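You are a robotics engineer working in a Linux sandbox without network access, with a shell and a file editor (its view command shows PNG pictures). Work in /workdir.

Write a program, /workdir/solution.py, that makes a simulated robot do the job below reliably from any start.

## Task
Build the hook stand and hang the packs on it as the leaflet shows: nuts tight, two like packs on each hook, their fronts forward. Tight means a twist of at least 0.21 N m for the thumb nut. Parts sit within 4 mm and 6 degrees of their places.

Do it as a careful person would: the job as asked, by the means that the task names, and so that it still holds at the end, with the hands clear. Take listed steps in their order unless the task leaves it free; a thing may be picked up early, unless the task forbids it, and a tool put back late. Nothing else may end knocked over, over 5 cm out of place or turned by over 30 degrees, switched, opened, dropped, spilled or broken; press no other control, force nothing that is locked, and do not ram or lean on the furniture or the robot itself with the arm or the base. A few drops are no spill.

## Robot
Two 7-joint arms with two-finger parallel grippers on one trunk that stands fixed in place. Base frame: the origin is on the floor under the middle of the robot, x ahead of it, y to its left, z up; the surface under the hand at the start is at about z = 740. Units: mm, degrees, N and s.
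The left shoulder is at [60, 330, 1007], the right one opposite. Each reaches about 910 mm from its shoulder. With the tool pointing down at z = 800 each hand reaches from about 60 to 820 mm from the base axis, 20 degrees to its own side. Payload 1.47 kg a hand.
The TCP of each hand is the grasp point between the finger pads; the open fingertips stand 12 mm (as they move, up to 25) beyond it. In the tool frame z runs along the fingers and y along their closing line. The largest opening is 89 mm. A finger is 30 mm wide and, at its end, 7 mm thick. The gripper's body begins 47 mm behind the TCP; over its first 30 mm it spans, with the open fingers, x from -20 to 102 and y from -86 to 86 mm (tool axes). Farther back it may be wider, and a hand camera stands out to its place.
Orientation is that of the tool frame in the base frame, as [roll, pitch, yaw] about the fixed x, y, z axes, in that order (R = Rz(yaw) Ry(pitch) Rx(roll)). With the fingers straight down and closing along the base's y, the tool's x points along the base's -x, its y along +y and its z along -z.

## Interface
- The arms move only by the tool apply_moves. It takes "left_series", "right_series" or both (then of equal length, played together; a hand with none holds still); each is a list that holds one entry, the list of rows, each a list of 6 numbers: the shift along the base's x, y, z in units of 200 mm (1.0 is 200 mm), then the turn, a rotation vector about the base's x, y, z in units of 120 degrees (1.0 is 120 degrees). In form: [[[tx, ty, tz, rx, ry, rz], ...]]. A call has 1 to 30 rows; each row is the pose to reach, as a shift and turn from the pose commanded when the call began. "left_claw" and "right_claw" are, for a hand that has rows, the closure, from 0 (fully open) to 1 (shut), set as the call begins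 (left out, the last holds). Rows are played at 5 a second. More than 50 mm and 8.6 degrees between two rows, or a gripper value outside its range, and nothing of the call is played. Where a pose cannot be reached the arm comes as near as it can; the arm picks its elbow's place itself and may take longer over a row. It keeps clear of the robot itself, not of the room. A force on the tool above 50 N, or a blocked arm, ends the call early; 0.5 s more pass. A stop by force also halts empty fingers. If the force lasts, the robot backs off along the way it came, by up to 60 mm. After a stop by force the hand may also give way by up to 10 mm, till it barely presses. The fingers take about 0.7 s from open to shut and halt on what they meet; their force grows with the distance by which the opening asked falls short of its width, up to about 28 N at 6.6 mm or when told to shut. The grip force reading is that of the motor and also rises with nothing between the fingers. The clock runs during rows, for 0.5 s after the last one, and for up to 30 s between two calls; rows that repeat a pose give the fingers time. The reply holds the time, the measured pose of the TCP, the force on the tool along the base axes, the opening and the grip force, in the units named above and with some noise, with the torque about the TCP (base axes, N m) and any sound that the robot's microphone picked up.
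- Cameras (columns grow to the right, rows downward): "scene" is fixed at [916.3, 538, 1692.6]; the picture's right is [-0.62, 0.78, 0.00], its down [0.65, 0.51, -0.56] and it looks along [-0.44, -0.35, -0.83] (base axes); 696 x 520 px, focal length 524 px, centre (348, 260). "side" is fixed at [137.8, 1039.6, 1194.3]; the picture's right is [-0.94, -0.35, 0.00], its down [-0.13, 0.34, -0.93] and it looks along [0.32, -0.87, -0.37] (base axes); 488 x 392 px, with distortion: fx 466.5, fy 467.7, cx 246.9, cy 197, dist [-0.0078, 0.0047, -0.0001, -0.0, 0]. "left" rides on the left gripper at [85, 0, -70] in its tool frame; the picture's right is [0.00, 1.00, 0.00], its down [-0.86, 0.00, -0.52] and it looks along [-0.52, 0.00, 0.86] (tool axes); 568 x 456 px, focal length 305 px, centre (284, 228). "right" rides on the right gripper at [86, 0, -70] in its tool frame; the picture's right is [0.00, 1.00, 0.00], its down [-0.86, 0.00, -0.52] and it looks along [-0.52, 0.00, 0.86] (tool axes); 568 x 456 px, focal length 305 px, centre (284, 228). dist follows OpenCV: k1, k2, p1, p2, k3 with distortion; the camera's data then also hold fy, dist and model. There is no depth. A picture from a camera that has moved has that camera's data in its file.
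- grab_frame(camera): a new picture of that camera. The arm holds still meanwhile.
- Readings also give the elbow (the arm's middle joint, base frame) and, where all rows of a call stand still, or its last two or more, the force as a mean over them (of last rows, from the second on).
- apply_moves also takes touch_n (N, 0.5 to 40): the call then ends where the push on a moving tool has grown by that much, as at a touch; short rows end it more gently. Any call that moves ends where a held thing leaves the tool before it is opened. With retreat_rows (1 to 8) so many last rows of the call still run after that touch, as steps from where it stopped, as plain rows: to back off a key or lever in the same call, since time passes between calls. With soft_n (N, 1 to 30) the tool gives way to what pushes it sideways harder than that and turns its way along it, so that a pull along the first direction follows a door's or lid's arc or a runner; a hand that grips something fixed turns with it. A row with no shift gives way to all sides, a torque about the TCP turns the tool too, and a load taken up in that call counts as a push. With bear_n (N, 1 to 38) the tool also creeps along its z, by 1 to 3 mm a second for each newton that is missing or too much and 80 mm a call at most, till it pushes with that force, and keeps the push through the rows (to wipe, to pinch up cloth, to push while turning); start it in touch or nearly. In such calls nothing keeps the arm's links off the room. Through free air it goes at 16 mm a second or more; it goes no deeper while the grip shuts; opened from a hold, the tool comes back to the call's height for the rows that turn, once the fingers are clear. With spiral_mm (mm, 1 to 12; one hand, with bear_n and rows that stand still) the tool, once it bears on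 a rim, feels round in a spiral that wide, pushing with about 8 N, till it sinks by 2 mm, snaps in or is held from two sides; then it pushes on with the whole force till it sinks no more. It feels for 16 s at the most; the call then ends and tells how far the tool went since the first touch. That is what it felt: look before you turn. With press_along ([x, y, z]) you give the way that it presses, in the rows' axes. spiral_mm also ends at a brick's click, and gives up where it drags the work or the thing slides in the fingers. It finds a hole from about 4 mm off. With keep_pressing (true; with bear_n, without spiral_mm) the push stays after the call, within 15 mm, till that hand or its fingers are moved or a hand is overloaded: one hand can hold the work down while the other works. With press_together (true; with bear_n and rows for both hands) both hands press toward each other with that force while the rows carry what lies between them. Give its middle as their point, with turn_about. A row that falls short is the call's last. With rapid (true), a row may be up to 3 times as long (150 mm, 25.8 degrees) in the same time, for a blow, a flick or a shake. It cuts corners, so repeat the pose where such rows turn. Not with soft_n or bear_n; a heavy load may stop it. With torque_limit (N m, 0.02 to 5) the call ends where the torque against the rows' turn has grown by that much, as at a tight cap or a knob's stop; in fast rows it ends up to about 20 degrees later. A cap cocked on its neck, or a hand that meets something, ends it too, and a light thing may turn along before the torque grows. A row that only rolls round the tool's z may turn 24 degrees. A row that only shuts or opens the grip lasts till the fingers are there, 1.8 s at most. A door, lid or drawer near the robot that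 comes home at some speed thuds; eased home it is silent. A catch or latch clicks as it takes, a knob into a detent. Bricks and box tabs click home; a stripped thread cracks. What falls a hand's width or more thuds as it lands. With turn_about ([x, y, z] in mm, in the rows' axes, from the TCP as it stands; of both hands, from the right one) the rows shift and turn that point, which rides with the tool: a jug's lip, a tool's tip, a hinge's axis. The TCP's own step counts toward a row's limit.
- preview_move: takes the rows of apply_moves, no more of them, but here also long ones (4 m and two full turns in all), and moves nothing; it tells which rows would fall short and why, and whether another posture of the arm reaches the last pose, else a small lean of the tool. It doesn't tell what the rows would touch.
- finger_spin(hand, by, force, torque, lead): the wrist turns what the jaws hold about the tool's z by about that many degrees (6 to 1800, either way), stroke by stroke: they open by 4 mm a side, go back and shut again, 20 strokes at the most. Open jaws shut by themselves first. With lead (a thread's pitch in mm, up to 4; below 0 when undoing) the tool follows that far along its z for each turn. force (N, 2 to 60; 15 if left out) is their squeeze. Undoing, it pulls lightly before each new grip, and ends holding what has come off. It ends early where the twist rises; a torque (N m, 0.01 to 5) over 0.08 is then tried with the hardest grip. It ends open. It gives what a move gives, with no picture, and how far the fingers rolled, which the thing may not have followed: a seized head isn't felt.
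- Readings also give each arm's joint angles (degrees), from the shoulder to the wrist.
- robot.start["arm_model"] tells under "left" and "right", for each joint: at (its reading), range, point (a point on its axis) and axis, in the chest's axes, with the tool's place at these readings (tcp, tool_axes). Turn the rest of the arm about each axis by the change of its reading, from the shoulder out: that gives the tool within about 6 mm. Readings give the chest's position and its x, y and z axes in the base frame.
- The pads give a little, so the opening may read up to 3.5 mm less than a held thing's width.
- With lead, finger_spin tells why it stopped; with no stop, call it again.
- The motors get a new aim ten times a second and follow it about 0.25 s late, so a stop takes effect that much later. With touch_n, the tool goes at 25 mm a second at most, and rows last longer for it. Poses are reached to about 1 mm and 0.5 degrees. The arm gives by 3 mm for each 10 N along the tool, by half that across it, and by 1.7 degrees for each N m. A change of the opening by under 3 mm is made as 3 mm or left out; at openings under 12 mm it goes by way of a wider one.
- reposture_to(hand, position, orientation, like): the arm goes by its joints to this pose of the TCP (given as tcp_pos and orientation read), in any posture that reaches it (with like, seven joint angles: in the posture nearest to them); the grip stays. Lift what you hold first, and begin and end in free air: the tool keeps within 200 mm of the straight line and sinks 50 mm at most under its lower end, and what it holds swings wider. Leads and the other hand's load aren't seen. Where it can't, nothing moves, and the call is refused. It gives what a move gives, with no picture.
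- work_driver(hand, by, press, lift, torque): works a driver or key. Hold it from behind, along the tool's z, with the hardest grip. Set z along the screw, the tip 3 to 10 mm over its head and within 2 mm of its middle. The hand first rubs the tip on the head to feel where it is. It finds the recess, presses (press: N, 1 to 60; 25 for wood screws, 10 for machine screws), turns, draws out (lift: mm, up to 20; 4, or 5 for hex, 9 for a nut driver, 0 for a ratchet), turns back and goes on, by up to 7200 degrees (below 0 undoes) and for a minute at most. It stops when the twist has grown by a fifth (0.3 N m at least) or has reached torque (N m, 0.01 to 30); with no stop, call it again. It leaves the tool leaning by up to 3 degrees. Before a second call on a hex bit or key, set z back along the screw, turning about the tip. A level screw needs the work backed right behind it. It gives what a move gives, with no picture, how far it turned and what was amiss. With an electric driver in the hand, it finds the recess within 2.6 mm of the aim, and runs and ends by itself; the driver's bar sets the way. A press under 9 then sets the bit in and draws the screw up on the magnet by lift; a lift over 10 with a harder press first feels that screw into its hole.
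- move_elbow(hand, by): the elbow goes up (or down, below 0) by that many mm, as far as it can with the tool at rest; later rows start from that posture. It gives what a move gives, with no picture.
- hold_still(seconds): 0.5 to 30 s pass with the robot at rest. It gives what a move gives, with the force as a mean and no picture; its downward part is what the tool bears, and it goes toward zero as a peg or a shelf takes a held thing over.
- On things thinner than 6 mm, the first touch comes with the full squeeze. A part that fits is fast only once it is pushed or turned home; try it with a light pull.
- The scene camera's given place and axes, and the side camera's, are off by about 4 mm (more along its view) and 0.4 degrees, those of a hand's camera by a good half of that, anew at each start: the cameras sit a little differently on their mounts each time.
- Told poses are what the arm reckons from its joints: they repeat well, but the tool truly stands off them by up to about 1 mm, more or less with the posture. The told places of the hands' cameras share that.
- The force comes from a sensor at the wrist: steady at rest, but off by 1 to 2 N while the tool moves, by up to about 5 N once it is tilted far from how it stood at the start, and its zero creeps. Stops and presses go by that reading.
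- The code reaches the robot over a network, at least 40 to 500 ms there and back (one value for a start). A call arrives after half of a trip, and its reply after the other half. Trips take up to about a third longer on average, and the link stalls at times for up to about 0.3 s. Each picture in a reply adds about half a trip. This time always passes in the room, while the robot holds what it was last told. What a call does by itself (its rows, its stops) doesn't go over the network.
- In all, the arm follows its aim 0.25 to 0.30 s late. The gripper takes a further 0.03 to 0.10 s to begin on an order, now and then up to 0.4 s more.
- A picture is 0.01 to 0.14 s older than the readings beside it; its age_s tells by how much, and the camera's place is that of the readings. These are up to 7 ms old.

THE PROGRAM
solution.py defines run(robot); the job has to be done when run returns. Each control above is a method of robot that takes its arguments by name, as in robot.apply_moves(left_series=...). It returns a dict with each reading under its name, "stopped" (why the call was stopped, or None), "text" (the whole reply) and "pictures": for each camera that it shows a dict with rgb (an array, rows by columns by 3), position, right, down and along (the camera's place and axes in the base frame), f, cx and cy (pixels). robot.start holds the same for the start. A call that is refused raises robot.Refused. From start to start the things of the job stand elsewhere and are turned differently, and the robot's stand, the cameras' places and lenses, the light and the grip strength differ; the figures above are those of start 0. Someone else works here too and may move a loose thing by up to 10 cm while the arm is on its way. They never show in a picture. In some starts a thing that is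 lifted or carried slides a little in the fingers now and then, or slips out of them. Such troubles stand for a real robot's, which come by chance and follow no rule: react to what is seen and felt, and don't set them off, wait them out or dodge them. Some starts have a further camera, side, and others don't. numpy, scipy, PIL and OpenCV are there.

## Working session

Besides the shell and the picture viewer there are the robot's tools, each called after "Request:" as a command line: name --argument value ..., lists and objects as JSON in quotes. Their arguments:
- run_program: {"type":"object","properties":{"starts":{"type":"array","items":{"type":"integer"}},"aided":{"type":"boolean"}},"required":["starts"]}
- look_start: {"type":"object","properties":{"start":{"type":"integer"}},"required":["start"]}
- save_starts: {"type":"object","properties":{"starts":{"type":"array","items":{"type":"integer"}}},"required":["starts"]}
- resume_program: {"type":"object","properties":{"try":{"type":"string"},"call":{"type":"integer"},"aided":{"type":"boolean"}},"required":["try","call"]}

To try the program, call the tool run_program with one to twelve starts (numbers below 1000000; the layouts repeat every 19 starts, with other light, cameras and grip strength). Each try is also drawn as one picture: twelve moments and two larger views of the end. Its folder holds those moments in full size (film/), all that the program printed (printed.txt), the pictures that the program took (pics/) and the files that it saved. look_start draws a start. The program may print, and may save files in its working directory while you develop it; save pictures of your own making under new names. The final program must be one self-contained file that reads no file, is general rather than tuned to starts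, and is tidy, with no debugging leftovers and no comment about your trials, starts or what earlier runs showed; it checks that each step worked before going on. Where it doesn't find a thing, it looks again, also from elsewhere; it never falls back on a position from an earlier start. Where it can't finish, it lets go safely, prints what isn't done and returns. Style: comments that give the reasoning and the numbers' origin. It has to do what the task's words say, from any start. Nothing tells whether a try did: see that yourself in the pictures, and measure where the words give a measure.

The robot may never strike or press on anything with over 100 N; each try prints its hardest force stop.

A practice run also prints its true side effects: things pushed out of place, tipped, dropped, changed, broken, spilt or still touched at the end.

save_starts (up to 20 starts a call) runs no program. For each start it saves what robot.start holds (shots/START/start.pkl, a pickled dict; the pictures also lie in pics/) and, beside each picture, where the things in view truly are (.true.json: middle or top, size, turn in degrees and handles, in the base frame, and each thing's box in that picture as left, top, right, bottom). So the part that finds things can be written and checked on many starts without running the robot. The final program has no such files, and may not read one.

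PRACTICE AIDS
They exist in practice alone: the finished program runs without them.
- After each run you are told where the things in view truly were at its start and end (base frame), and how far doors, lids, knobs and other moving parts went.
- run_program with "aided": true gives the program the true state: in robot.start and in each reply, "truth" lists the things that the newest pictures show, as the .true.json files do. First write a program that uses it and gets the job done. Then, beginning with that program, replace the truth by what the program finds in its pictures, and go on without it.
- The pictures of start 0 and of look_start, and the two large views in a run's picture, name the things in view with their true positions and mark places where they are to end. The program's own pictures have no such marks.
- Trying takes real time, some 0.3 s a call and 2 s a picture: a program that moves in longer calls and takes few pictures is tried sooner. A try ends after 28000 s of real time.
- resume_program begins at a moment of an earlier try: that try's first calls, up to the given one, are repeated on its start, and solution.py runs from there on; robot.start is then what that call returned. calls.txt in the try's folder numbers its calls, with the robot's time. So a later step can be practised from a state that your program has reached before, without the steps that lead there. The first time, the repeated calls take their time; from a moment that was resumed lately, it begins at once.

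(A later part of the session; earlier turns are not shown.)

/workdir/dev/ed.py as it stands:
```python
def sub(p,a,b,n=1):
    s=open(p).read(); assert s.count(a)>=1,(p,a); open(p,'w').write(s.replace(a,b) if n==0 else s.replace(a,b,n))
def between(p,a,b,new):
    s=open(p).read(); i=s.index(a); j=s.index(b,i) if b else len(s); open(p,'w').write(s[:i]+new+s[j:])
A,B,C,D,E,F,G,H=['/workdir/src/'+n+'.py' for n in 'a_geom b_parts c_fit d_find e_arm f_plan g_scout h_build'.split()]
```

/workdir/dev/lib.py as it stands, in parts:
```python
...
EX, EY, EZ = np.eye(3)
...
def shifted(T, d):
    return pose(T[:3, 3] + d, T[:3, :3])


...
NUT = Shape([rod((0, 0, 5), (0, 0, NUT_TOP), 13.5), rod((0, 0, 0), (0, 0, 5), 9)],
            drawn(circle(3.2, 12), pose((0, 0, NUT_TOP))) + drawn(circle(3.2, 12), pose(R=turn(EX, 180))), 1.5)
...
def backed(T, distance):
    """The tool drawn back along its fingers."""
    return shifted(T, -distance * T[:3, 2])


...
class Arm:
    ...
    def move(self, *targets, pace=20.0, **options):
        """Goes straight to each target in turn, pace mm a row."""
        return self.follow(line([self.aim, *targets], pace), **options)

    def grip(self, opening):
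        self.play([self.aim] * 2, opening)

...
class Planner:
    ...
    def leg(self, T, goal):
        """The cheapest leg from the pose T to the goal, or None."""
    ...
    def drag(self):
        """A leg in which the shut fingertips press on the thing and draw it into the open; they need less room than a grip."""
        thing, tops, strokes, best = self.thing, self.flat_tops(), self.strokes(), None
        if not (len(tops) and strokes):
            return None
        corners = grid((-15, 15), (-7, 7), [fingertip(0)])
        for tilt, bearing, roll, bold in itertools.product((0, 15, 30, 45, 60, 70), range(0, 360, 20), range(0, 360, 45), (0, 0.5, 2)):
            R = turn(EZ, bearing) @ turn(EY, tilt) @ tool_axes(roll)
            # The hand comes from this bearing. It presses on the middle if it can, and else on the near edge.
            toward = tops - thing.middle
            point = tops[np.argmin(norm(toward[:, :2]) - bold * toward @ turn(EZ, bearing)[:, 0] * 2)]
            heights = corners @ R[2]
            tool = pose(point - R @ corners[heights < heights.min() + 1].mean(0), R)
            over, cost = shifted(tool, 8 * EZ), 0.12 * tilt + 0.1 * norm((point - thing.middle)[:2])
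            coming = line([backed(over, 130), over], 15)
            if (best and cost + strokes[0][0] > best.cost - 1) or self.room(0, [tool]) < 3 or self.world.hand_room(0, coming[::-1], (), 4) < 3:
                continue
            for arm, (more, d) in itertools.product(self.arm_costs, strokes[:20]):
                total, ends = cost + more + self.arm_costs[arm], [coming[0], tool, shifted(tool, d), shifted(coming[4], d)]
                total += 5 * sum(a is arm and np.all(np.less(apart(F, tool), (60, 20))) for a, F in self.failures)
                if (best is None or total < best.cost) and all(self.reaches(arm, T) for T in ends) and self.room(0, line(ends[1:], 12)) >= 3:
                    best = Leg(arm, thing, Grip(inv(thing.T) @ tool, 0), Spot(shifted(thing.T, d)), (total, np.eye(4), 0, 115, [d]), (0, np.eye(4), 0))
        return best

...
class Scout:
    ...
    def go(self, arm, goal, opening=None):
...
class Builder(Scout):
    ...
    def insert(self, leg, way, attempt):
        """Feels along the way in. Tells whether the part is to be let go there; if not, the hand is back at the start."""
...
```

```bash
cd /workdir; cat src/g_scout.py
```

```text
# ---------------------------------------------------------------- getting about, and keeping track of the things

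# x, y and spin of the left hand, high over its half of the table; the right one mirrors them.
# The camera looks along the spin, so each place is seen from several sides.
SURVEY = ((330, 170, 0), (560, 170, 10), (650, 350, 80), (400, 370, 90), (670, 370, 180),
          (450, 420, 180), (400, 470, 270), (680, 370, 270), (620, 100, 270), (400, 100, 270))
SURVEY_Z = 1050                  # the easel's top is at 1015
CLOSE, WIDE = (190, 240, 300), (300, 360)
FOUND = 0.22                     # a true match has a quality over 0.3, a false one under 0.2
SEEN = 0.35                      # the share of a shape's edges is over 0.5 where it is, and under 0.3 where not
SEATED = (3, 3, 2, 2, 2, 4)      # how a part may sit off its slot
SETTLED = (1, 1, 1, 0.1, 0.1, 0.4)


def close_shape(thing):
    return NEAR_HOOK if thing.shape is HOOK else thing.shape


class Scout:
    """Moves one arm at a time, while the other is parked, and keeps the world true to the pictures."""

    def __init__(self, robot):
        self.arms = [Arm(robot, 'left'), Arm(robot, 'right')]
        self.world, self.active, self.lost, self.base, self.slots = World(), None, [], None, []

    def wake(self):
        """Brings both arms from any posture into the one that the routes are planned for."""
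        for arm in self.arms:
            arm.move(shifted(arm.aim, (min(0, 500 - arm.aim[0, 3]), 0, max(0, 1080 - arm.aim[2, 3]))), pace=45)
        waiting = [arm for arm in self.arms if not arm.reposture(arm.parking)]
        if not all(arm.reposture(arm.parking) for arm in waiting):
            raise Trouble('an arm cannot leave its first posture')

    def park(self):
        if self.active:
            self.go(self.active, self.active.parking, OPEN)
            self.active = None

    def go(self, arm, goal, opening=None):
        if arm is not self.active:
            self.park()
            self.active = arm
        if opening is not None and abs(opening - arm.opening) < 1.5:
            opening = None
        at_once = opening is not None and self.world.hand_room(opening, [arm.aim]) > 6
        if arm.joints.solve(goal, 4) is None:
            raise Trouble(f'the {arm.name} arm does not reach there')
        for attempt in range(3):
            rows = Router(self.world, arm, goal, max(opening, arm.opening) if at_once else arm.opening).rows()
            if rows and arm.follow(rows, opening if at_once else None):
                break
            if rows and arm.stopped:
                raise Trouble(f'the {arm.name} arm met something on its way')
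            if attempt == 2 or (attempt == 1 and not rows):
                raise Trouble(f'the {arm.name} arm finds no way')
            if attempt == 1 or not rows:
                self.unwind(arm)
        if opening is not None and not at_once:
            arm.grip(opening)

    def unwind(self, arm):
        """Rises into free air and takes the usual posture again."""
        u = arm.joints.polar(arm.aim, arm.q)
        usual = arm.joints.unpolar(np.r_[450, u[1], 1120, np.clip(u[3], -130, 130), 0, 0])
        rows = Router(self.world, arm, usual, arm.opening).rows(any_posture=True)
        if rows:
            arm.follow(line([arm.aim, *rows], 25, 4.3))
        if self.world.clearance(arm, arm.aim, arm.opening)[1] > 150:
            arm.reposture(usual)

    def look_at(self, arm, thing, distances=CLOSE, count=2, then=None, earlier=()):
        views = list(earlier)
        for i in range(count):
            T = self.world.lookout(arm, thing, distances, views, then if i == count - 1 else None)
            if T is None:
                raise Trouble(f'the {arm.name} arm cannot look at the {thing}')
            self.go(arm, T, None if arm.load else OPEN)
            views.append(arm.look())
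        return views

    # ---- finding

    def survey(self, offset=0):
        """Pictures of the whole table. A later survey takes them from other places."""
        views = []
        for arm in sorted(self.arms, key=lambda a: a is not self.active):
            for x, y, spin in SURVEY:
                T = pose((x - offset, arm.side * (y + offset), SURVEY_Z), tool_axes(arm.side * (spin - offset / 2)))
                if arm.joints.solve(T, 6) is not None:
                    self.go(arm, T, OPEN)
                    views.append(arm.look())
            if arm.camera.table is None:
                arm.camera.table = table_colour([v for v in views if v.camera is arm.camera])
        if self.world.table is None:
            self.world.table = table_outline(views)
        return views

    def all(self, name):
        return [t for t in self.world.things if t.kind.name == name]

    def missing(self, name, colour):
        return STOCK[name, colour] - sum(t.colour == colour for t in self.all(name))

    def open_ground(self, point):
        return self.world.table.distance(point) < 0 and all(
            t.shape.distance(carry(inv(t.T), point)) > 0 for t in self.world.things if t.shape in (EASEL, PACK))

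    def find_base(self, views):
        """The base comes first: its edges tell how the cameras sit on the hands, and only then do the pictures agree."""
        for _, base in find(['base'], 'green', views, [], self.open_ground):
            if all(self.calibrated(arm, base, views) for arm in self.arms):
                self.base = base
                self.world.things.append(base)
                return

    def waiting(self, kind, colour):
        """The first empty slot for such a part, if its mates are there."""
        slots = [s for s in self.slots if s.kind is kind and s.colour == colour and not s.thing]
        return [s for s in slots[:1] if all(m.thing for m in s.mates)]

    def claim(self, thing):
        """A part that is on the way into its slot, upright, counts as being in it."""
        for slot in self.waiting(thing.kind, thing.colour):
            if not thing.slot and tilt_of(thing.T) < 30 and min(thing.kind.differ(thing.T, P)[0] for P in line(slot.poses(), 3)) < 12:
                thing.slot, thing.placed, slot.thing = slot, False, thing

    def take_stock(self, views, anyhow=0):
        """Seeks whatever is missing in these pictures: on the ground, and then, once there is one, on the stand."""
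        table, things = self.world.table, self.world.things
        floors = [0] + [ON_STAND for bar in self.all('bar') if bar.slot]
        for floor, (name, colour) in itertools.product(floors, STOCK):
            if self.missing(name, colour) == 0:
                continue
            # Hooks and nuts have one colour, so each dark place is tried as both. Posts come in the board's holders.
            names = ['hook', 'nut'] if colour == 'dark' else [name]
            seeds = [t.T @ pose((x, 0, BOARD_TOP)) for t in self.all('board') for x in (-HOLDER_X, HOLDER_X) if name == 'post']
            seeds += [P for slot in self.waiting(KINDS[name], colour) for P in line(slot.poses(), 12)]
            where = (lambda p: BASE.distance(carry(inv(self.base.T), p)) < 60) if floor else self.open_ground
            for quality, thing in find(names, colour, views, list(things), where, floor, anyhow, () if floor else seeds):
                new = all(norm(t.middle - thing.middle) > 16 for t in things if t.kind.loose)
                if quality > FOUND and new and table.distance(thing.middle) < -8 and self.missing(thing.kind.name, colour):
                    if name == 'base':
                        self.shift_stand(thing.T)
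                    things.append(self.base if name == 'base' else thing)
                    self.claim(thing)
        self.lost = [t for t in self.lost if self.missing(t.kind.name, t.colour)]

    def lose(self, thing):
        print(f'The {thing} is not where it was.')
        self.world.things.remove(thing)
        self.lost.append(thing)
        if thing.slot and thing.kind.loose:
            thing.slot.thing = None

    def shift_stand(self, T):
        """What is built on the base has gone along with it."""
        for part in self.world.known(self.base):
            if part.slot:
                part.T, part.seen_by = T @ inv(self.base.T) @ part.T, None
        self.base.T = T

    def search(self, thing):
        """Looks round where a lost thing was last, or where it would fall: twice from nearby, then over the whole table."""
        if thing.kind.loose:
            thing.T = shifted(thing.T, (TABLE + 40 - thing.middle[2]) * EZ)
        arm, views = self.viewer(thing), []
        for distances in (WIDE, CLOSE[1:]):
            views = self.look_at(arm, thing, distances, 3, earlier=views)
            self.watch(views)
            self.take_stock(views, 300)
            if thing not in self.lost:
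                return
        self.take_stock(self.survey(30), 300)
        self.lost = [t for t in self.lost if t is not thing]

    def other(self, arm):
        return self.arms[arm is self.arms[0]]

    def viewer(self, thing):
        """The arm at work, unless the thing is far over on the other's side."""
        arm = self.active or self.arms[0]
        return arm if arm.side * thing.middle[1] > -150 and self.world.lookout(arm, thing, WIDE, []) is not None else self.other(arm)

    def watch(self, views, *without):
        """Checks the loose things that the pictures show well. Tells whether they all are where they were."""
        gone = []
        for thing in self.world.known(*without):
            if thing.kind.loose and not thing.slot:
                others, P = self.world.bodies(thing), carry(thing.T, thing.shape.hull[::20])
                good = [v for v in views if norm(v.origin - thing.middle) < 330 and v.sees(P, others, 15).mean() > 0.7]
                if good and fit(thing.shape, thing.T, good, SEATED, others, COARSE[2:])[1] < 0.7 * SEEN:
                    gone.append(thing)
        for thing in gone:
            self.lose(thing)
        return not gone

    # ---- measuring

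    def calibrated(self, arm, base, views):
        """Fits an arm's camera, and the base, to those of the pictures that show the base. Tells whether they agree."""
        others, before = self.world.bodies(base), arm.camera.mount
        views = [v for v in views if v.camera is arm.camera and len(v.edge_points(BASE, base.T, others)) > 80]
        T, share = calibrate(arm.camera, views, base.T, others) if len(views) > 2 else (None, 0)
        if share > 0.6:
            base.T = T
        else:
            arm.camera.mount = before
        return share > 0.6

    def tune(self, arm, earlier):
        """Improves the calibration with close pictures. Earlier ones only help if the base has not been moved since."""
        views, before = self.look_at(arm, self.base, (250, 300), 4), self.base.T
        self.locate(self.base, views)
        if not self.calibrated(arm, self.base, views + (earlier if max(apart(before, self.base.T)) < 3 else [])):
            raise Trouble(f'the {arm.name} camera could not be calibrated')
        self.base.seen_by, arm.camera.tuned = arm, True

    def refit(self, thing, views):
        views = [views[i] for i in best_views(views, thing.middle, thing.kind.radius, self.world.bodies(thing), 6)]
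        if views:
            T, share = settle(thing.kind, thing.T, views, self.world.known(thing), COARSE[2:])
            thing.T = T if share > SEEN else thing.T

    def locate(self, thing, views):
        """Finds a thing that is on the table in close pictures, however it has been turned."""
        known = self.world.known(thing)
        # The base's edges are enough to know it by, and its label may be hidden.
        T, quality = settle(thing.kind, thing.T, views, known, COARSE) if thing is self.base else (None, 0)
        if quality < 0.6:
            maps = [evidence(v, thing.colour, known) for v in views]
            for anyhow in (0, 300) if thing.kind.loose else (0,):
                T, quality = match(thing.kind, thing.colour, thing.middle[:2], views, maps, known, floor_of(thing.kind, thing.T), anyhow, [thing.T])
                if quality > 1.8 * FOUND:
                    break
        if quality < FOUND:
            self.lose(thing)
            raise Trouble(f'the {thing} has to be sought')
        if thing is self.base and max(apart(T, thing.T)) > 2:
            self.shift_stand(T)
        thing.T = T

    def examine(self, arm, thing, then=None):
        """Measures a thing from close by with the arm that is to work on it."""
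        distances, slot = (240, 300) if thing.shape in (BASE, BAR) else CLOSE, thing.slot
        views = self.look_at(arm, thing, distances, then=then)
        if not (slot and thing.kind.loose):
            self.locate(thing, views)
        elif not (self.judge(slot, views) and thing.placed):
            # A bad verdict is checked from other sides. The whole stand may have been shifted, too.
            self.examine(arm, self.base)
            views = self.look_at(arm, thing, distances, earlier=views)
            if not (self.judge(slot, views) or slot.pinned):
                self.lose(thing)
                raise Trouble(f'the {slot.name} is not to be seen in its place')
        thing.seen_by = arm
        self.watch(views, thing)

    def remeasure(self, thing, views):
        """Corrects a part that has been measured before. Tells whether nothing speaks against its being there."""
        shape, others = close_shape(thing), self.world.bodies(thing)
        if sum(len(v.edge_points(shape, thing.T, others)) for v in views) < 30:
            return True
        T, share = fit(shape, thing.T, views, SETTLED if thing.slot else (2, 2, 0.3, 0.3, 0.3, 2), others, COARSE[2:])
        there = share > SEEN and thing.kind.differ(T, thing.T)[0] < 3.5
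        thing.T = T if there else thing.T
        return there

    def judge(self, slot, views):
        """Measures the part in a slot, and decides whether it sits as it should. Tells whether it is seen at all."""
        thing = slot.thing
        for mate in slot.mates:
            self.remeasure(mate.thing, views)
        want, others = slot.poses()[-1], self.world.bodies(thing)
        T, share = fit(close_shape(thing), thing.T, views, SEATED, others, COARSE[2:])
        if share < 1.6 * SEEN:
            # It may be turned, and anywhere on its way in that its like does not take up.
            way = [want] + ([] if slot.pinned else line(slot.poses()[::-1], 5))
            fits = [fit(close_shape(thing), P @ pose(R=turn(EZ, a)), views, SEATED, others) for P in way for a in (0, -12, 12, -28, 28)]
            likes = [t.T for t in self.world.known(thing) if t.kind is thing.kind]
            fits = [f for f in fits if f[1] > share + 0.1 and all(thing.kind.differ(f[0], S)[0] > 16 for S in likes)]
            T, share = max(fits, key=lambda f: f[1], default=(T, share))
        if share < SEEN:
            return False
        # The front of a pack can only be told while no other one shades it.
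        if thing.shape is PACK and not slot.pinned and marks_seen(thing.kind, T, thing.colour, views, others) < -0.4:
            T = T @ pose(R=turn(EZ, 180))
        thing.T = min((T @ S for S in thing.kind.alike), key=lambda S: apart(S, want)[1])
        # A new part must leave some of the tolerance for the measuring. One that others hold in has to stay as it is.
        strict = not thing.placed and slot.misfits < 2
        thing.placed = slot.pinned or (slot.fast and slot.within(0.75 if strict else 1 if slot.misfits < 4 else 2.5))
        print('The {} sits {:.1f} mm and {:.1f} degrees off its place.'.format(slot.name, *slot.error()))
        return True
```

```bash
cd /workdir; cat src/h_build.py; cat dev/wrap.py; cat dev/wrap_drag.py
```

```text
# ---------------------------------------------------------------- the job

TIGHT = 0.3                      # N m; the task asks for 0.21, and the wrist's reading is not exact
SQUEEZE = 8.0                    # asking for 6.6 mm less than a thing's width gives the full grip
PATIENCE = 12                    # setbacks at one slot before giving up


class Builder(Scout):
    def __init__(self, robot):
        super().__init__(robot)
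        self.failures = []

    # ---- choosing

    def planner(self, thing, mates=()):
        """Changing arms takes time, and so does measuring again what the other arm has seen."""
        costs = {arm: 5.0 * (arm is not self.active) + 3.0 * (thing.seen_by is not arm)
                 + 2.0 * any(m.thing.seen_by is not arm for m in mates) for arm in self.arms}
        return Planner(self.world, thing, costs, self.failures)

    def parts_for(self, slot):
        return [slot.thing] if slot.thing else [t for t in self.all(slot.kind.name) if t.colour == slot.colour and not t.slot]

    def choose(self, slot):
        """The next leg toward filling a slot."""
        things = self.parts_for(slot)
        # What lies on the base goes first, while it can still be reached.
        first = [t for t in things if gap(t.shape, t.T, BASE, self.base.T, 5) < 5]
        for group in (first, [t for t in things if t not in first]):
            planners = [self.planner(t, slot.mates) for t in sorted(group, key=lambda t: t.seen_by is None)]
            leg = cheapest(p.leg(p.thing.T, slot) for p in planners) or next(filter(None, (p.first_leg(slot) for p in planners)), None)
            if leg:
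                return leg
        for thing in things:
            leg = self.make_room(thing, slot) or (not thing.slot and self.planner(thing).drag())
            if leg:
                return leg
            thing.seen_by = None
        slot.misfits += 2 * bool(slot.thing)
        raise Trouble(f'no grip brings a part to the place of the {slot.name}')

    def make_room(self, thing, slot):
        """A leg that takes away a loose thing which is in the way, of the slot or of the part."""
        def free(*without):
            planner = self.planner(thing)
            planner.world = World(self.world.known(*without), self.world.table)
            return planner.possible(place)

        place = thing.T if self.planner(thing).possible(slot) else slot
        points = [slot.poses()[-1][:3, 3], thing.middle]
        near = {t: t.shape.distance(carry(inv(t.T), points[place is not slot])) for t in self.world.known(thing) if t.kind.loose and not t.slot}
        near = sorted((t for t in near if near[t] < 150), key=near.get)
        if near and free(*near):
            # One that is enough by itself comes first.
            for blocker in itertools.chain(filter(free, near), near):
                leg = self.planner(blocker).aside(points)
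                if leg:
                    return leg
        return None

    # ---- handling

    def pick(self, leg):
        arm, thing, width = leg.arm, leg.thing, leg.grip.width
        self.go(arm, backed(thing.T @ leg.before @ leg.grip.G, leg.hover), leg.wide)
        # Things may have been moved while the arm was on its way.
        view = arm.look()
        if not (self.remeasure(thing, [view]) and self.watch([view], thing)):
            thing.seen_by = None
            raise Trouble(f'the {thing} or a neighbour has moved')
        thing.T, thing.seen_by = thing.T @ leg.before, None
        tool = thing.T @ leg.grip.G
        arm.move(backed(tool, 40), tool, pace=5, touch_n=5)
        if apart(arm.T, tool)[0] < 2.5:
            arm.grip(width - SQUEEZE)
        if not -4.5 < arm.opening - width < 2.5:
            self.back_off(leg)
            raise Trouble(f'the fingers did not get hold of the {thing}')
        arm.load = Load(thing, inv(thing.T) @ arm.T, width)
        if thing.slot:
            thing.slot.misfits += 1
            thing.slot.thing = thing.slot = None

    def back_off(self, leg):
        arm, arm.load = leg.arm, None
        arm.grip(leg.wide)
        arm.move(backed(arm.aim, leg.hover), pace=10)
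        self.claim(leg.thing)

    def lift(self, leg):
        """Takes the load from where it lies, gently; if it is held fast, it is left there."""
        arm, crossing = leg.arm, self.world.caught(leg.thing)
        if crossing:
            self.free_wire(arm, leg.thing.T, crossing)
        start = arm.aim
        if not arm.move(*[shifted(start, d) for d in leg.away], pace=8, touch_n=8):
            arm.move(start, pace=5, touch_n=8)
            self.back_off(leg)
            raise Trouble(f'the {leg.thing} does not come free')

    @staticmethod
    def free_wire(arm, T, crossing):
        """A wire that lies through the rail binds when it is lifted slowly, so it is drawn out in one short stroke.

        Where the saddle is right against the rail, the wire is first tipped, and the stroke leads away from the rail.
        """
        if crossing[1] < -30:
            arm.play([shifted(arm.aim, 60 * EZ - 10 * T[:3, 1])] * 3, rapid=True)
        else:
            arm.move(shifted(arm.aim, 5 * EZ), shifted(turned(arm.aim, turn(T[:3, 0], 7), carry(T, crossing)), 5 * EZ), pace=4)
            arm.play([shifted(arm.aim, 35 * EZ + 22 * T[:3, 1])] * 3)

    def check_grip(self, arm, view):
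        """Measures how the load lies in the fingers, and tells whether it is seen there.

        Its weight may have slid it between the pads, or swung it round them.
        """
        load, closing = arm.load, view.tool[:3, 1]
        shape, taken, pads = close_shape(load.thing), view.tool @ inv(load.G), carry(view.tool, (0, 0, 15))
        # One picture hardly tells a shift along the line of sight, so the load is only free to go downward.
        across = unit(np.cross(closing, 0.01 * view.tool[:3, 2] - EZ))
        axes = np.c_[across, closing, np.cross(across, closing)]
        best = fit(shape, taken, [view], IN_FINGERS, axes=axes)
        seeds = [shifted(turned(taken, turn(closing, a), pads), down * axes[:, 2])
                 for down, a in itertools.product((0, 2.5, 5, 8, 11, 14), (0, -5, 5, -10, 10, -16, 16))]
        other = max((fit(shape, S, [view], IN_FINGERS, reaches=COARSE[3:], axes=axes) for S in seeds), key=lambda f: f[1])
        T, share = other if other[1] > best[1] + 0.1 else best
        # Smaller changes than these are within the error of this measurement.
        if share > SEEN and (norm(carry(inv(T), pads) - carry(inv(taken), pads)) > 1.4 or apart(T, taken)[1] > 2.8):
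            load.G, load.thing.T = inv(T) @ view.tool, T
        return share > SEEN

    def insert(self, leg, way, attempt):
        """Feels along the way in. Tells whether the part is to be let go there; if not, the hand is back at the start."""
        arm, threading = leg.arm, leg.goal.mates and leg.thing.shape is PACK
        # A pack must not push the light stand about. Other parts are aimed 3 mm deep, which presses them home with 5 N.
        ahead = way if threading else way[:-1] + [shifted(way[-1], -3 * EZ)]
        arm.move(*ahead, pace=3.0, touch_n=2.5 + attempt if threading else 7)
        stop, short = arm.T, way[-1][:3, 3] - arm.T[:3, 3]
        if (norm(short) if threading else -short[2]) < leg.goal.slack:
            return True
        passed = sum(apart(T, way[-1])[0] > norm(short) for T in way)
        arm.move(between(stop, way[max(passed, 1) - 1], 0.3), pace=2)
        if arm.move(*way[max(passed, 1) - 1::-1], pace=4, touch_n=5):
            return False
        # What does not come back has taken hold; pulling at it would drag the stand.
        arm.move(stop, pace=3, touch_n=5)
        return True

    def place(self, leg):
        arm, goal, thing = leg.arm, leg.goal, leg.thing

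        def way():
            return [P @ leg.after @ arm.load.G for P in goal.poses()]

        for attempt in range(6):
            if apart(arm.aim, way()[0])[0] > 8 or apart(arm.aim, way()[0])[1] > 4:
                self.go(arm, way()[0])
            view = arm.look()
            if not self.check_grip(arm, view) and goal.mates:
                raise Trouble(f'the {thing} is not seen in the fingers as it was taken')
            if self.world.hand_room(leg.grip.width, line(way(), 15), [thing]) < 0.3 or arm.joints.solve(way()[-1], 2) is None:
                raise Trouble(f'the {thing} has slid too far in the fingers')
            if not all([self.remeasure(m.thing, [view]) for m in goal.mates]):
                self.check_stand(arm, goal)
            elif apart(arm.aim, way()[0])[0] < 8:
                # If the aim was not good enough, the next tries go a little round it.
                side = 0.6 * attempt * turn(EZ, 137 * attempt) @ EX if attempt > 1 else 0 * EX
                if self.insert(leg, [shifted(T, side) for T in way()], attempt):
                    return
        raise Trouble(f'the {thing} does not go in')

    def check_stand(self, arm, slot):
        """The stand may have shifted."""
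        for thing in dict.fromkeys([self.base] + [m.thing for m in slot.mates]):
            self.examine(arm, thing)

    def let_go(self, leg):
        arm, thing = leg.arm, leg.thing
        # The bent arm would spring forward as the fingers open, so the push is eased first.
        if apart(arm.aim, arm.T)[0] > 1.5:
            arm.move(between(arm.T, arm.aim, 0.25))
        arm.load, thing.T = None, leg.goal.poses()[-1]
        if leg.goal.mates:
            thing.slot, thing.placed, leg.goal.thing = leg.goal, False, thing
        if thing.shape is NUT and leg.goal.mates:
            self.tighten(arm, leg.goal)
        else:
            arm.grip(leg.release)
        arm.move(backed(arm.aim, 15), pace=5)
        arm.move(backed(arm.aim, HOVER - 15), pace=20)

    def tighten(self, arm, slot):
        """Runs the nut down its M6 stud (1 mm a turn); one call gets about two and a half of the six turns done."""
        seat = slot.poses()[-1][2, 3]
        for _ in range(6):
            arm.call('finger_spin', by=1800, lead=1.0, torque=TIGHT)
            slot.fast = 'torque asked for' in arm.stopped
            if slot.fast:
                return
            # The fingers ride up on the nut. At this height their tips are on its rim and clear of the bar's ribs.
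            arm.move(shifted(arm.aim, (seat + 34 - arm.aim[2, 3]) * EZ), pace=2, touch_n=5)

    def transfer(self, leg):
        arm, thing, start = leg.arm, leg.thing, leg.thing.T
        nudge = thing.slot is leg.goal and thing.shape in (PACK, NUT) and apart(start, leg.goal.poses()[-1])[1] < 60
        self.failures += [(arm, P @ S @ leg.grip.G) for P, S in ((start, leg.before), (leg.goal.poses()[-1], leg.after))]
        self.pick(leg)
        if nudge and thing.shape is NUT:
            # A nut that may be on the thread is never pulled; it is only set on it and turned further.
            arm.move(shifted(arm.aim, leg.goal.poses()[-1][:3, 3] - thing.T[:3, 3]), pace=2.5, touch_n=6)
        elif nudge:
            # A pack that is on its hook already is only lifted off the wire and moved along it.
            way = [shifted(arm.aim, (HOLE_R - WIRE_R) * EZ)] + [P @ arm.load.G for P in leg.goal.poses()[-2:]]
            arm.move(*way, pace=2.5, touch_n=6)
        else:
            self.lift(leg)
            self.place(leg)
        del self.failures[-2:]
        self.let_go(leg)
        self.examine(arm, thing)

    def drag(self, leg):
        """Presses on the thing with about 6 N, and slides it along; the pads hold better than the table does."""
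        arm, thing, tool = leg.arm, leg.thing, leg.thing.T @ leg.grip.G
        over, thing.seen_by = shifted(tool, 8 * EZ), None
        self.failures.append((arm, tool))
        self.go(arm, backed(over, leg.hover), 0)
        if arm.move(over, pace=5, touch_n=5) and not arm.move(shifted(tool, -8 * EZ), pace=1, touch_n=3):
            start = shifted(arm.T, -2 * EZ)
            arm.move(start)
            arm.move(shifted(start, leg.away[0]), pace=5, touch_n=15)
            thing.T = shifted(thing.T, (arm.T - start)[:3, 3] * (1, 1, 0))
        over = shifted(arm.aim, 10 * EZ)
        arm.move(over, backed(over, HOVER), pace=5, touch_n=8)
        self.examine(arm, thing)

    def lay_down(self, arm):
        """Puts the load on a free spot; where there is none, it is lowered till it touches."""
        thing = arm.load.thing
        leg = self.planner(thing).lay_down(arm)
        if leg:
            self.go(arm, leg.goal.poses()[0] @ leg.after @ arm.load.G)
        arm.move(shifted(arm.aim, (TABLE - 20 - lowest(thing.shape, thing.T)) * EZ), pace=3, touch_n=4)
        arm.load, thing.seen_by = None, None
        arm.grip(arm.opening + 14)
        arm.move(backed(arm.aim, HOVER), pace=10)

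    # ---- the whole

    def prepare(self):
        self.wake()
        for offset in (0, 30, 60):
            views = self.survey(offset)
            if not self.base:
                self.find_base(views)
            if self.base:
                self.take_stock(views, 300 if offset else 0)
                if self.all('easel') and (offset or not any(self.missing(*item) for item in STOCK)):
                    break
        else:
            raise Trouble('the base or the leaflet is not to be found')
        for arm in (self.active, self.other(self.active)):
            self.persist(lambda: arm.camera.tuned or self.tune(arm, views))
        for thing in self.world.known(self.base):
            self.refit(thing, views)
        self.slots = leaflet_steps(self.base)

    def advance(self, slot):
        """One step toward filling a slot: a measurement, or a move of one thing."""
        things = self.parts_for(slot)
        if not things:
            self.take_stock(self.survey(15 * (slot.troubles % 5)), 300)
            raise Trouble(f'there was no part for the {slot.name}')
        # What seems to lie oddly, or has given trouble, gets a close look before any plan is made.
        for thing in things:
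            if thing.seen_by is None and (slot.troubles or thing.slot or tilt_of(thing.T) > 20):
                return self.examine(self.viewer(thing), thing)
        leg = self.choose(slot)
        for thing in [m.thing for m in leg.goal.mates] + [leg.thing]:
            if thing.seen_by is not leg.arm:
                then = backed(thing.T @ leg.before @ leg.grip.G, leg.hover) if thing is leg.thing else None
                return self.examine(leg.arm, thing, then)
        return self.transfer(leg) if leg.grip.width else self.drag(leg)

    def tidy_up(self):
        """After a setback: empties the hand, and finds what is lost."""
        for arm in self.arms:
            if arm.load:
                self.lay_down(arm)
        while self.lost:
            self.search(self.lost[0])

    def attempt(self, step):
        """Runs a step. Tells whether it went without trouble."""
        try:
            self.tidy_up()
            step()
            return True
        except Dropped as trouble:
            print(f'Setback: {trouble}.')
            self.lose(trouble.thing)
        except Trouble as trouble:
            print(f'Setback: {trouble}.')
        return False

    def persist(self, step):
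        if not any(self.attempt(step) for _ in range(4)):
            raise Trouble('a step fails again and again')

    def review(self):
        """Looks at the whole stand once more; a later part may have disturbed an earlier one."""
        arm = self.active
        views = self.look_at(arm, self.all('bar')[0], (260, 320), 4)
        # A part that is gone frees the one under it, so the last come first.
        for thing in [slot.thing for slot in self.slots[::-1] if slot.thing]:
            T, share = fit(close_shape(thing), thing.T, views, SEATED, self.world.bodies(thing), COARSE[2:])
            off, twist = thing.kind.differ(T, thing.T)
            if share < SEEN or off > 3 or twist > 4.5:
                self.examine(arm, thing)

    def open_slots(self):
        return [s for s in self.slots if not (s.thing and s.thing.placed)]

    def build(self):
        for _ in range(3):
            while self.open_slots():
                slot = self.open_slots()[0]
                slot.steps += 1
                slot.troubles += not self.attempt(lambda: self.advance(slot))
                if slot.troubles > PATIENCE or slot.steps > 6 * PATIENCE:
                    raise Trouble(f'the {slot.name} cannot be put in place')
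            if self.attempt(self.review) and not self.open_slots():
                return


def run(robot):
    builder = Builder(robot)
    try:
        builder.prepare()
        builder.build()
    except Trouble as trouble:
        print(f'Stopped: {trouble}.')
    builder.lost = []
    for _ in range(3):
        if builder.attempt(builder.park):
            break
    undone = [s.name for s in builder.slots if s in builder.open_slots() or not s.within()] if builder.slots else ['everything']
    print('Not done: ' + ', '.join(undone) + '.' if undone else 'The stand is built and all packs hang on it.')


# ==== development wrapper
import builtins, pickle, time, traceback
class Rec:
    def __init__(s, robot):
        s.robot, s.Refused, s.start = robot, robot.Refused, robot.start
        s.log, s.t, s.pics, s.truth = [], 0, 0, robot.start.get('truth')
    def __getattr__(s, name):
        def f(**k):
            try: r = getattr(s.robot, name)(**k)
            except s.Refused as e:
                s.log.append((name, k, 'refused ' + str(e))); print('   refused', name, str(e)[:200]); raise
            q = {a: b for a, b in r.items() if a != 'pictures'}
            q['pictures'] = {c: {a: b for a, b in p.items() if a != 'rgb'} for c, p in (r.get('pictures') or {}).items()}
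            s.pics += len(q['pictures']); s.t = r.get('t', s.t); s.truth = r.get('truth', s.truth)
            s.log.append((name, k, q))
            if r.get('stopped') and name != 'grab_frame': print('   stop:', name, r['stopped'][:90])
            return r
        return f
def save(rec):
    pickle.dump(dict(start={a: b for a, b in rec.start.items() if a != 'pictures'}, log=rec.log), open('rec.pkl', 'wb'))
_run = run
PATIENCE = 5
def run(robot):
    global print
    rec = Rec(robot)
    out = open('log.txt', 'w')
    def print(*a):
        builtins.print(f'[{rec.t:.0f}s c{len(rec.log)} p{rec.pics}]', *a, flush=True, file=out)
        if str(a[0]).startswith(('Stopped', 'The stand is', 'CRASH', 'end cpu')): builtins.print(*a)
    tr, cg, ex = Builder.transfer, Builder.check_grip, Scout.examine
    def transfer(self, leg):
        a, b = leg.thing.T @ leg.before @ leg.grip.G, leg.goal.poses()[-1] @ leg.after @ leg.grip.G
        print(f"{leg.arm.name} {leg.thing} {leg.thing.T[:3,3].round()} -> {getattr(leg.goal,'name','spot')} cost {leg.cost:.1f} tilts {angle(a[:3,2],-EZ):.0f} {angle(b[:3,2],-EZ):.0f} G {leg.grip.G[:3,3].round()} cpu {time.process_time():.0f}")
        tr(self, leg)
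    def check_grip(self, arm, view):
        G = arm.load.G; ok = cg(self, arm, view); D = inv(G) @ arm.load.G
        if max(apart(G, arm.load.G)) > 0.1: print('   in hand', D[:3, 3].round(1), rotvec(D[:3, :3]).round(1))
        return ok
    def examine(self, arm, thing, then=None):
        T = thing.T; ex(self, arm, thing, then); d = thing.kind.differ(T, thing.T)
        if d[0] > 3 or (d[1] > 5 and thing.shape is not NUT): print(f'   examine {thing}: moved {d[0]:.1f} mm {d[1]:.0f} deg, up {thing.T[2,:3].round(2)}')
    Builder.transfer, Builder.check_grip, Scout.examine = transfer, check_grip, examine
    try: _run(rec)
    except Exception: print('CRASH', traceback.format_exc())
    finally: save(rec)
    print(f'end cpu {time.process_time():.0f}')


_builder_build = Builder.build
def build(self):
    """drags loose things with various leans"""
    for name, tilt, n in (('nut', 0, 0), ('hook', 45, 1), ('nut', 60, 1), ('hook', 0, 2), ('hook', 70, 3), ('bar', 30, 0), ('pack', 0, 0), ('pack', 45, 0)):
        things = sorted(self.all(name), key=lambda t: t.T[0, 3])
        thing = things[n]
        def step():
            self.examine(self.viewer(thing), thing)
            p = self.planner(thing)
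            def strokes():
                raised = shifted(thing.T, 2 * EZ)
                return [(0, d) for d in (60 * turn(EZ, a)[:, 0] for a in range(0, 360, 30)) if self.world.gap(thing.shape, line([raised, shifted(raised, d)], 8), [thing]) > 0.3 and self.world.table.distance(thing.middle + d) < -50]
            p.strokes = strokes
            global TILTS
            TILTS = (tilt,)
            leg = p.drag()
            if not leg: print('no drag', name, tilt); return
            T = thing.T; print('DRAG', name, tilt, T[:3, 3].round(), 'by', leg.away[0].round(), 'up', T[2, :3].round(1)); self.drag(leg)
            print('  went', (thing.T - T)[:3, 3].round(), 'turn', round(apart(T, thing.T)[1]))
        self.attempt(step)
Builder.build = build
```

```bash
cd /workdir; cat > /tmp/e1.py <<'EOF'
import sys; sys.path.insert(0,'dev')
from ed import *
sub(F,"over, cost = shifted(tool, 8 * EZ), 0.12 * tilt","over, cost = shifted(tool, 12 * EZ), 0.12 * tilt")
sub(H,'''        """Presses on the thing with about 6 N, and slides it along; the pads hold better than the table does."""
        arm, thing, tool = leg.arm, leg.thing, leg.thing.T @ leg.grip.G
        over, thing.seen_by = shifted(tool, 8 * EZ), None
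        self.failures.append((arm, tool))
        self.go(arm, backed(over, leg.hover), 0)
        if arm.move(over, pace=5, touch_n=5) and not arm.move(shifted(tool, -8 * EZ), pace=1, touch_n=3):
            start = shifted(arm.T, -2 * EZ)
            arm.move(start)
            arm.move(shifted(start, leg.away[0]), pace=5, touch_n=15)
''','''        """Presses on the thing with about 5 N, and slides it along; the pads hold better than the table does."""
        arm, thing, tool = leg.arm, leg.thing, leg.thing.T @ leg.grip.G
        over, thing.seen_by = shifted(tool, 12 * EZ), None
        self.failures.append((arm, tool))
        self.go(arm, backed(over, leg.hover), 0)
        if arm.move(over, pace=5, touch_n=5) and not arm.move(shifted(tool, -8 * EZ), pace=1, touch_n=3):
            # A nut tips on its narrow foot if it is pressed hard or drawn fast.
            press, pace = (0.8, 2) if thing.shape is NUT else (1.6, 4)
            start = shifted(arm.T, -press * EZ)
            arm.move(start)
            arm.move(shifted(start, leg.away[0]), pace=pace, touch_n=10)
''')
EOF
python3 /tmp/e1.py; cat dev/build.sh; bash dev/build.sh dev/wrap.py; cat dev/mock.py
```

```text
#!/bin/bash
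# build.sh [extra files]: library + extras -> solution.py
cd /workdir; cat src/[a-z]_*.py > dev/lib.py; cat dev/lib.py "$@" > solution.py
"""offline stand-in for the robot: flat-shaded pictures, no real physics. usage: mock.py layout [slip prob] [seed]"""
import os; os.environ['OMP_NUM_THREADS']=os.environ['OPENBLAS_NUM_THREADS']='1'
import sys,pickle,time; sys.path.insert(0,'/workdir/dev')
from lib import *
import lib
cv2.setNumThreads(1)
TAB=np.array([120,112,95.])
def hue(h,d,b=0): return TAB*np.exp(np.array([d*np.cos(np.radians(h)),0,d*np.sin(np.radians(h))])+b)
COL={k:hue(v[0],.65,-.25) for k,v in HUES.items()}
COL.update(wood=TAB*np.exp([.2,0,-.15])*.8,grey=TAB*np.exp([0,0,.15])*1.3,dark=np.array([25,25,27.]),white=TAB*np.exp([0,0,.12])*1.6)
def painted(t):
    n=t.kind.name; S=t.shape.solids
    if n=='base': return [(s,COL['white']*.85) for s in S]+[(Solid(BASE_LABEL,PLATE-.5,PLATE+.03),COL['green'])]+[(box(x-10.4,x+10.4,34.6,55.4,38,39.03),COL['white']*.45) for x in (-146,146)]
    if n=='easel': return [(S[0],COL['white']),(Solid(LEAFLET_LABEL,-.5,.3,LEAFLET),COL['green']),(Solid(rectangle(22,181,17,85.5),-.5,.1,LEAFLET),COL['white']*.7)]
    if n=='bar': return [(S[0],COL['green'])]+[(s,COL['white']) for s in S[1:]]
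    if n=='hook': return [(s,COL['dark']) for s in S[:3]]+[(s,COL['white']*1.2) for s in S[3:]]
    if n=='pack': return [(s,COL[t.colour]) for s in S]+[(box(-25.9,25.9,10,10.95,0,70),COL['white']),(rod((0,-1.03,PACK_HOLE),(0,1.03,PACK_HOLE),6),TAB)]
    return [(s,COL[t.colour]) for s in S]
class Refused(Exception): pass
class Mock:
    Refused=Refused
    def __init__(s,layout,slip=0,seed=0):
        w=pickle.load(open(f'/workdir/dev/world{layout}.pkl','rb')); s.start=w['start']; s.rng=np.random.default_rng(seed); s.slip=slip
        s.W=World(); s.W.things=[Thing(KINDS[n],c,T) for n,c,T in w['things']]; s.table=Solid(w['table'],700,740)
        s.paint={t:painted(t) for t in s.W.things}
        s.arms={n:Arm(s,n) for n in ('left','right')}; s.held={n:None for n in s.arms}; s.t=0; s.pics=0; s.calls=0; s.hits=0
        s.base=[t for t in s.W.things if t.shape is BASE][0]; s.slots=leaflet_steps(s.base); s.doom=None; s.moves=0
        s.uv=np.stack(np.meshgrid(np.arange(568.),np.arange(456.)),-1); s.d=np.concatenate([(s.uv-(283.5,227.5))/305,np.ones((456,568,1))],-1).astype(np.float32)
        s.noise=s.rng.normal(0,1.2,(456,568,3)).astype(np.float32)
    def reply(s,stopped=None):
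        r=dict(stopped=stopped,text='',t=s.t); s.calls+=1
        for n,a in s.arms.items():
            r[n+'_tcp_pos']=a.T[:3,3].copy(); r[n+'_orientation']=Rotation.from_matrix(a.T[:3,:3]).as_euler('xyz',degrees=True); r[n+'_joint angles']=a.q; r[n+'_opening']=a.opening
        return r
    def grab_frame(s,camera):
        a=s.arms[camera]; C=a.T@MOUNT; o=C[:3,3]; rays=s.d@C[:3,:3].T.astype(np.float32); s.pics+=1; s.t+=.3
        z=np.full((456,568),1e9,np.float32); im=np.empty((456,568,3),np.float32); im[:]=(70,50,20)
        items=[(s.table,TAB,np.eye(4))]+[(so,c,t.T) for t in s.W.things for so,c in s.paint[t]]+[(so,np.array([18,18,18.]),a.T) for so in hand_shape(a.opening)[1].solids]
        for so,c,T in items:
            q=carry(inv(C)@T,so.V)
            if q[:,2].max()<5: continue
            if q[:,2].min()<5: x0,y0,x1,y1=0,0,568,456
            else:
                uv=q[:,:2]/q[:,2:]*305+(283.5,227.5); x0,y0=np.maximum(uv.min(0).astype(int)-1,0); x1,y1=np.minimum(uv.max(0).astype(int)+2,(568,456))
                if x1<=x0 or y1<=y0: continue
            N=(so.N@T[:3,:3].T).astype(np.float32); room=(so.D-so.N@carry(inv(T),o)).astype(np.float32)
            R=rays[y0:y1,x0:x1]; near=np.zeros(R.shape[:2],np.float32); far=near+1e9; sh=near.copy()
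            for n,r in zip(N,room):
                rate=R@n+np.float32(1e-12); t=r/rate; m=(rate<0)&(t>near); near[m]=t[m]; sh[m]=.78+.22*n[2]+.14*n[0]+.07*n[1]
                np.minimum(far,np.where(rate>0,t,1e9),out=far)
            m=(near<far)&(near>0)&(near<z[y0:y1,x0:x1]); z[y0:y1,x0:x1][m]=near[m]; im[y0:y1,x0:x1][m]=sh[m][:,None]*c
        rgb=np.clip(cv2.GaussianBlur(im,(0,0),.7)+s.noise,0,255).astype(np.uint8); s.last=rgb
        return dict(pictures={camera:dict(rgb=rgb,f=305.,cx=284,cy=228,right=C[:3,0],down=C[:3,1],along=C[:3,2])})
    def seat(s,t):
        for sl in s.slots:
            if sl.kind is t.kind and all(m.thing for m in sl.mates) and sl.thing in (None,t):
                P=sl.poses()[-1]; h=PACK_HOLE if t.shape is PACK else SADDLE_ROOF if t.shape is HOOK else 0; d=(carry(t.T,(0,0,h))-carry(P,(0,0,h)))
                if norm(d[:2])<(12 if t.shape is PACK else 2.5) and tilt_of(t.T)<6 and -5<d[2]<12: return sl,P
        return None,None
    def fall(s,t,wild):
        xy=t.middle[:2]
        for k in range(300):
            R=max((R@S[:3,:3] for R in t.kind.rests for S in t.kind.twins),key=lambda R:R[2]@t.T[2,:3])
            R=from_rotvec(unit(np.cross(t.T[:3,:3]@R[2],EZ))*angle(t.T[:3,:3]@R[2],EZ))@t.T[:3,:3]
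            if wild: R=turn(EZ,s.rng.uniform(0,360) if t.shape is not BAR else yaw_of(t.T)+s.rng.normal(0,10+k))@t.kind.rests[s.rng.integers(len(t.kind.rests))]
            p=xy+(s.rng.normal(0,15+k,2) if wild else 0); T=t.kind.resting(R,p,level_under(np.r_[p,0],s.W.things)+.02)
            if not wild or (s.W.gap(t.shape,[T],[t])>-.01 and s.table.distance(np.r_[p,720])<-19): break
        if not wild and apart(T,t.T)[0]>3: print('   ## released from a height',t,np.round(apart(T,t.T),1))
        t.T=T
    def claw(s,n,w):
        a=s.arms[n]
        if s.held[n]:
            t,G,width=s.held[n]
            if w<width: return
            s.held[n]=None; s.doom=None; sl,P=s.seat(t)
            if sl:
                sl.thing=t; t.slot=sl; t.T=min((t.T@S for S in t.kind.alike),key=lambda S:apart(S,P)[1])
                if t.shape is not PACK: t.T=P
            else: s.fall(t,False)
        else:
            tip=fingertip(w)
            g=np.stack(np.meshgrid(np.arange(-15,15.1,2),np.arange(tip-43,tip,2)),-1).reshape(-1,2)
            for t in s.W.things:
                if not t.kind.loose or norm(t.middle-a.T[:3,3])>200 or w>=a.opening: continue
                y=np.arange(-a.opening/2,a.opening/2,.4); P=np.stack(np.broadcast_arrays(g[:,None,0],y[None],g[:,None,1]),-1)
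                ins=(t.shape.distance(carry(inv(t.T)@a.T,P))<0).any(0)
                if ins.any() and np.ptp(y[ins])>w:
                    t.T=shifted(t.T,-a.T[:3,1]*(y[ins].min()+y[ins].max())/2); a.opening=np.ptp(y[ins]); s.held[n]=(t,inv(t.T)@a.T,a.opening); s.asked=w
                    if t.slot: t.slot.thing=None; t.slot=None
                    s.doom=s.rng.integers(5,30) if s.rng.random()<s.slip else None
                    return
        a.opening=w
    def apply_moves(s,touch_n=None,**k):
        n='left' if 'left_series' in k else 'right'; a=s.arms[n]; rows=k[n+'_series'][0]; assert 1<=len(rows)<=30
        if n+'_claw' in k: s.claw(n,(1-k[n+'_claw'])*89)
        A=prev=a.aim; s.t+=.8; stop=None; hit=False
        for r in rows:
            T=pose(A[:3,3]+np.array(r[:3])*200,from_rotvec(np.array(r[3:])*120)@A[:3,:3]); d,w=apart(T,prev); prev=T
            if (d>50 or w>8.6) and not k.get('rapid'): raise Refused(f'row {d} {w}')
            s.t+=max(.2,d/25) if touch_n else .2
            q=a.joints.solve(T,-4,a.q)
            if q is None and abs(a.q[2])<30: print('   ## out of reach',n,T[:3,3].round(),a.q.round())
            a.q=a.q if q is None else q; a.aim=a.T=T; t=None
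            if s.held[n]:
                t,G,_=s.held[n]; t.T=T@inv(G); sl,P=s.seat(t)
                up=(P[2,3]+(6 if t.shape is NUT else 0)-t.T[2,3]) if sl else level_under(t.middle,s.W.things)-lowest(t.shape,t.T)
                if up>0:
                    a.T=shifted(T,up*EZ); t.T=a.T@inv(G)
                    if up>3.3 and touch_n: a.aim=a.T; stop='force on the tool changed'; break
                elif not touch_n and d>10 and s.W.gap(t.shape,[t.T],[t])<-1 and not hit: print('   ## load hits',t,t.T[:3,3].round()); hit=True; s.hits+=1
                if s.doom is not None:
                    s.doom-=1
                    if s.doom<0: s.held[n]=s.doom=None; s.fall(t,True); a.opening=s.asked; stop='the held thing left the tool'; print('   ## slip',t,t.middle.round(),'up',t.T[2,:3].round(1)); break
            room=s.W.hand_room(a.opening,[a.T],[t])
            if room<-.3 and not hit: print('   ## hand hits',n,round(room,1),a.T[:3,3].round()); hit=True; s.hits+=1
            if s.slip and not s.held[n] and s.moves<2 and s.rng.random()<.004:
                c=min((t for t in s.W.things if t.kind.loose and not t.slot and t.shape is not POST),key=lambda t:norm(t.middle-T[:3,3]),default=None)
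                if c and norm(c.middle-T[:3,3])>130:
                    S=turned(shifted(c.T,np.r_[s.rng.uniform(-70,70,2),0]),turn(EZ,s.rng.uniform(-40,40)),c.middle)
                    if s.W.gap(c.shape,[S],[c])>10 and s.table.distance(np.r_[S[:2,3],720])<-19: c.T=S; s.moves+=1; print('   ## moved',c)
        return s.reply(stop)
    def reposture_to(s,hand,position,orientation,like=None):
        a=s.arms[hand]; a.aim=a.T=pose(position,Rotation.from_euler('xyz',orientation,degrees=True).as_matrix()); a.q=np.array(like); s.t+=5; return s.reply()
    def finger_spin(s,hand,**k):
        a=s.arms[hand]; s.claw(hand,41); a.aim=a.T=shifted(a.T,-6*EZ); s.t+=150; return s.reply('the twist at the wrist rose to the torque asked for')
if __name__=='__main__':
    m=Mock(int(sys.argv[1]),float(sys.argv[2]) if len(sys.argv)>2 else 0,int(sys.argv[3]) if len(sys.argv)>3 else 0)
    tr=Builder.transfer
    def transfer(self,leg):
        a,b=leg.thing.T@leg.before@leg.grip.G,leg.goal.poses()[-1]@leg.after@leg.grip.G
        print(f"[{m.t:.0f}s cpu {time.process_time():.0f}] {leg.arm.name} {leg.thing} -> {getattr(leg.goal,'name','spot')} cost {leg.cost:.1f} tilts {angle(a[:3,2],-EZ):.0f} {angle(b[:3,2],-EZ):.0f}",flush=True); tr(self,leg)
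    Builder.transfer=transfer
    lib.print=lambda *a: None if (' sits ' in a[0] and float(a[0].split(' sits ')[1].split()[0])<1.5) or a[0].startswith('review') else print(*a,flush=True)
    try: run(m)
    finally: cv2.imwrite('/tmp/mock.png',m.last[...,::-1])
    print('layout',sys.argv[1:],'sim',round(m.t),'pics',m.pics,'calls',m.calls,'cpu',round(time.process_time()),'hits',m.hits,'filled',sum(sl.thing is not None and sl.thing.colour==sl.colour for sl in m.slots))
```

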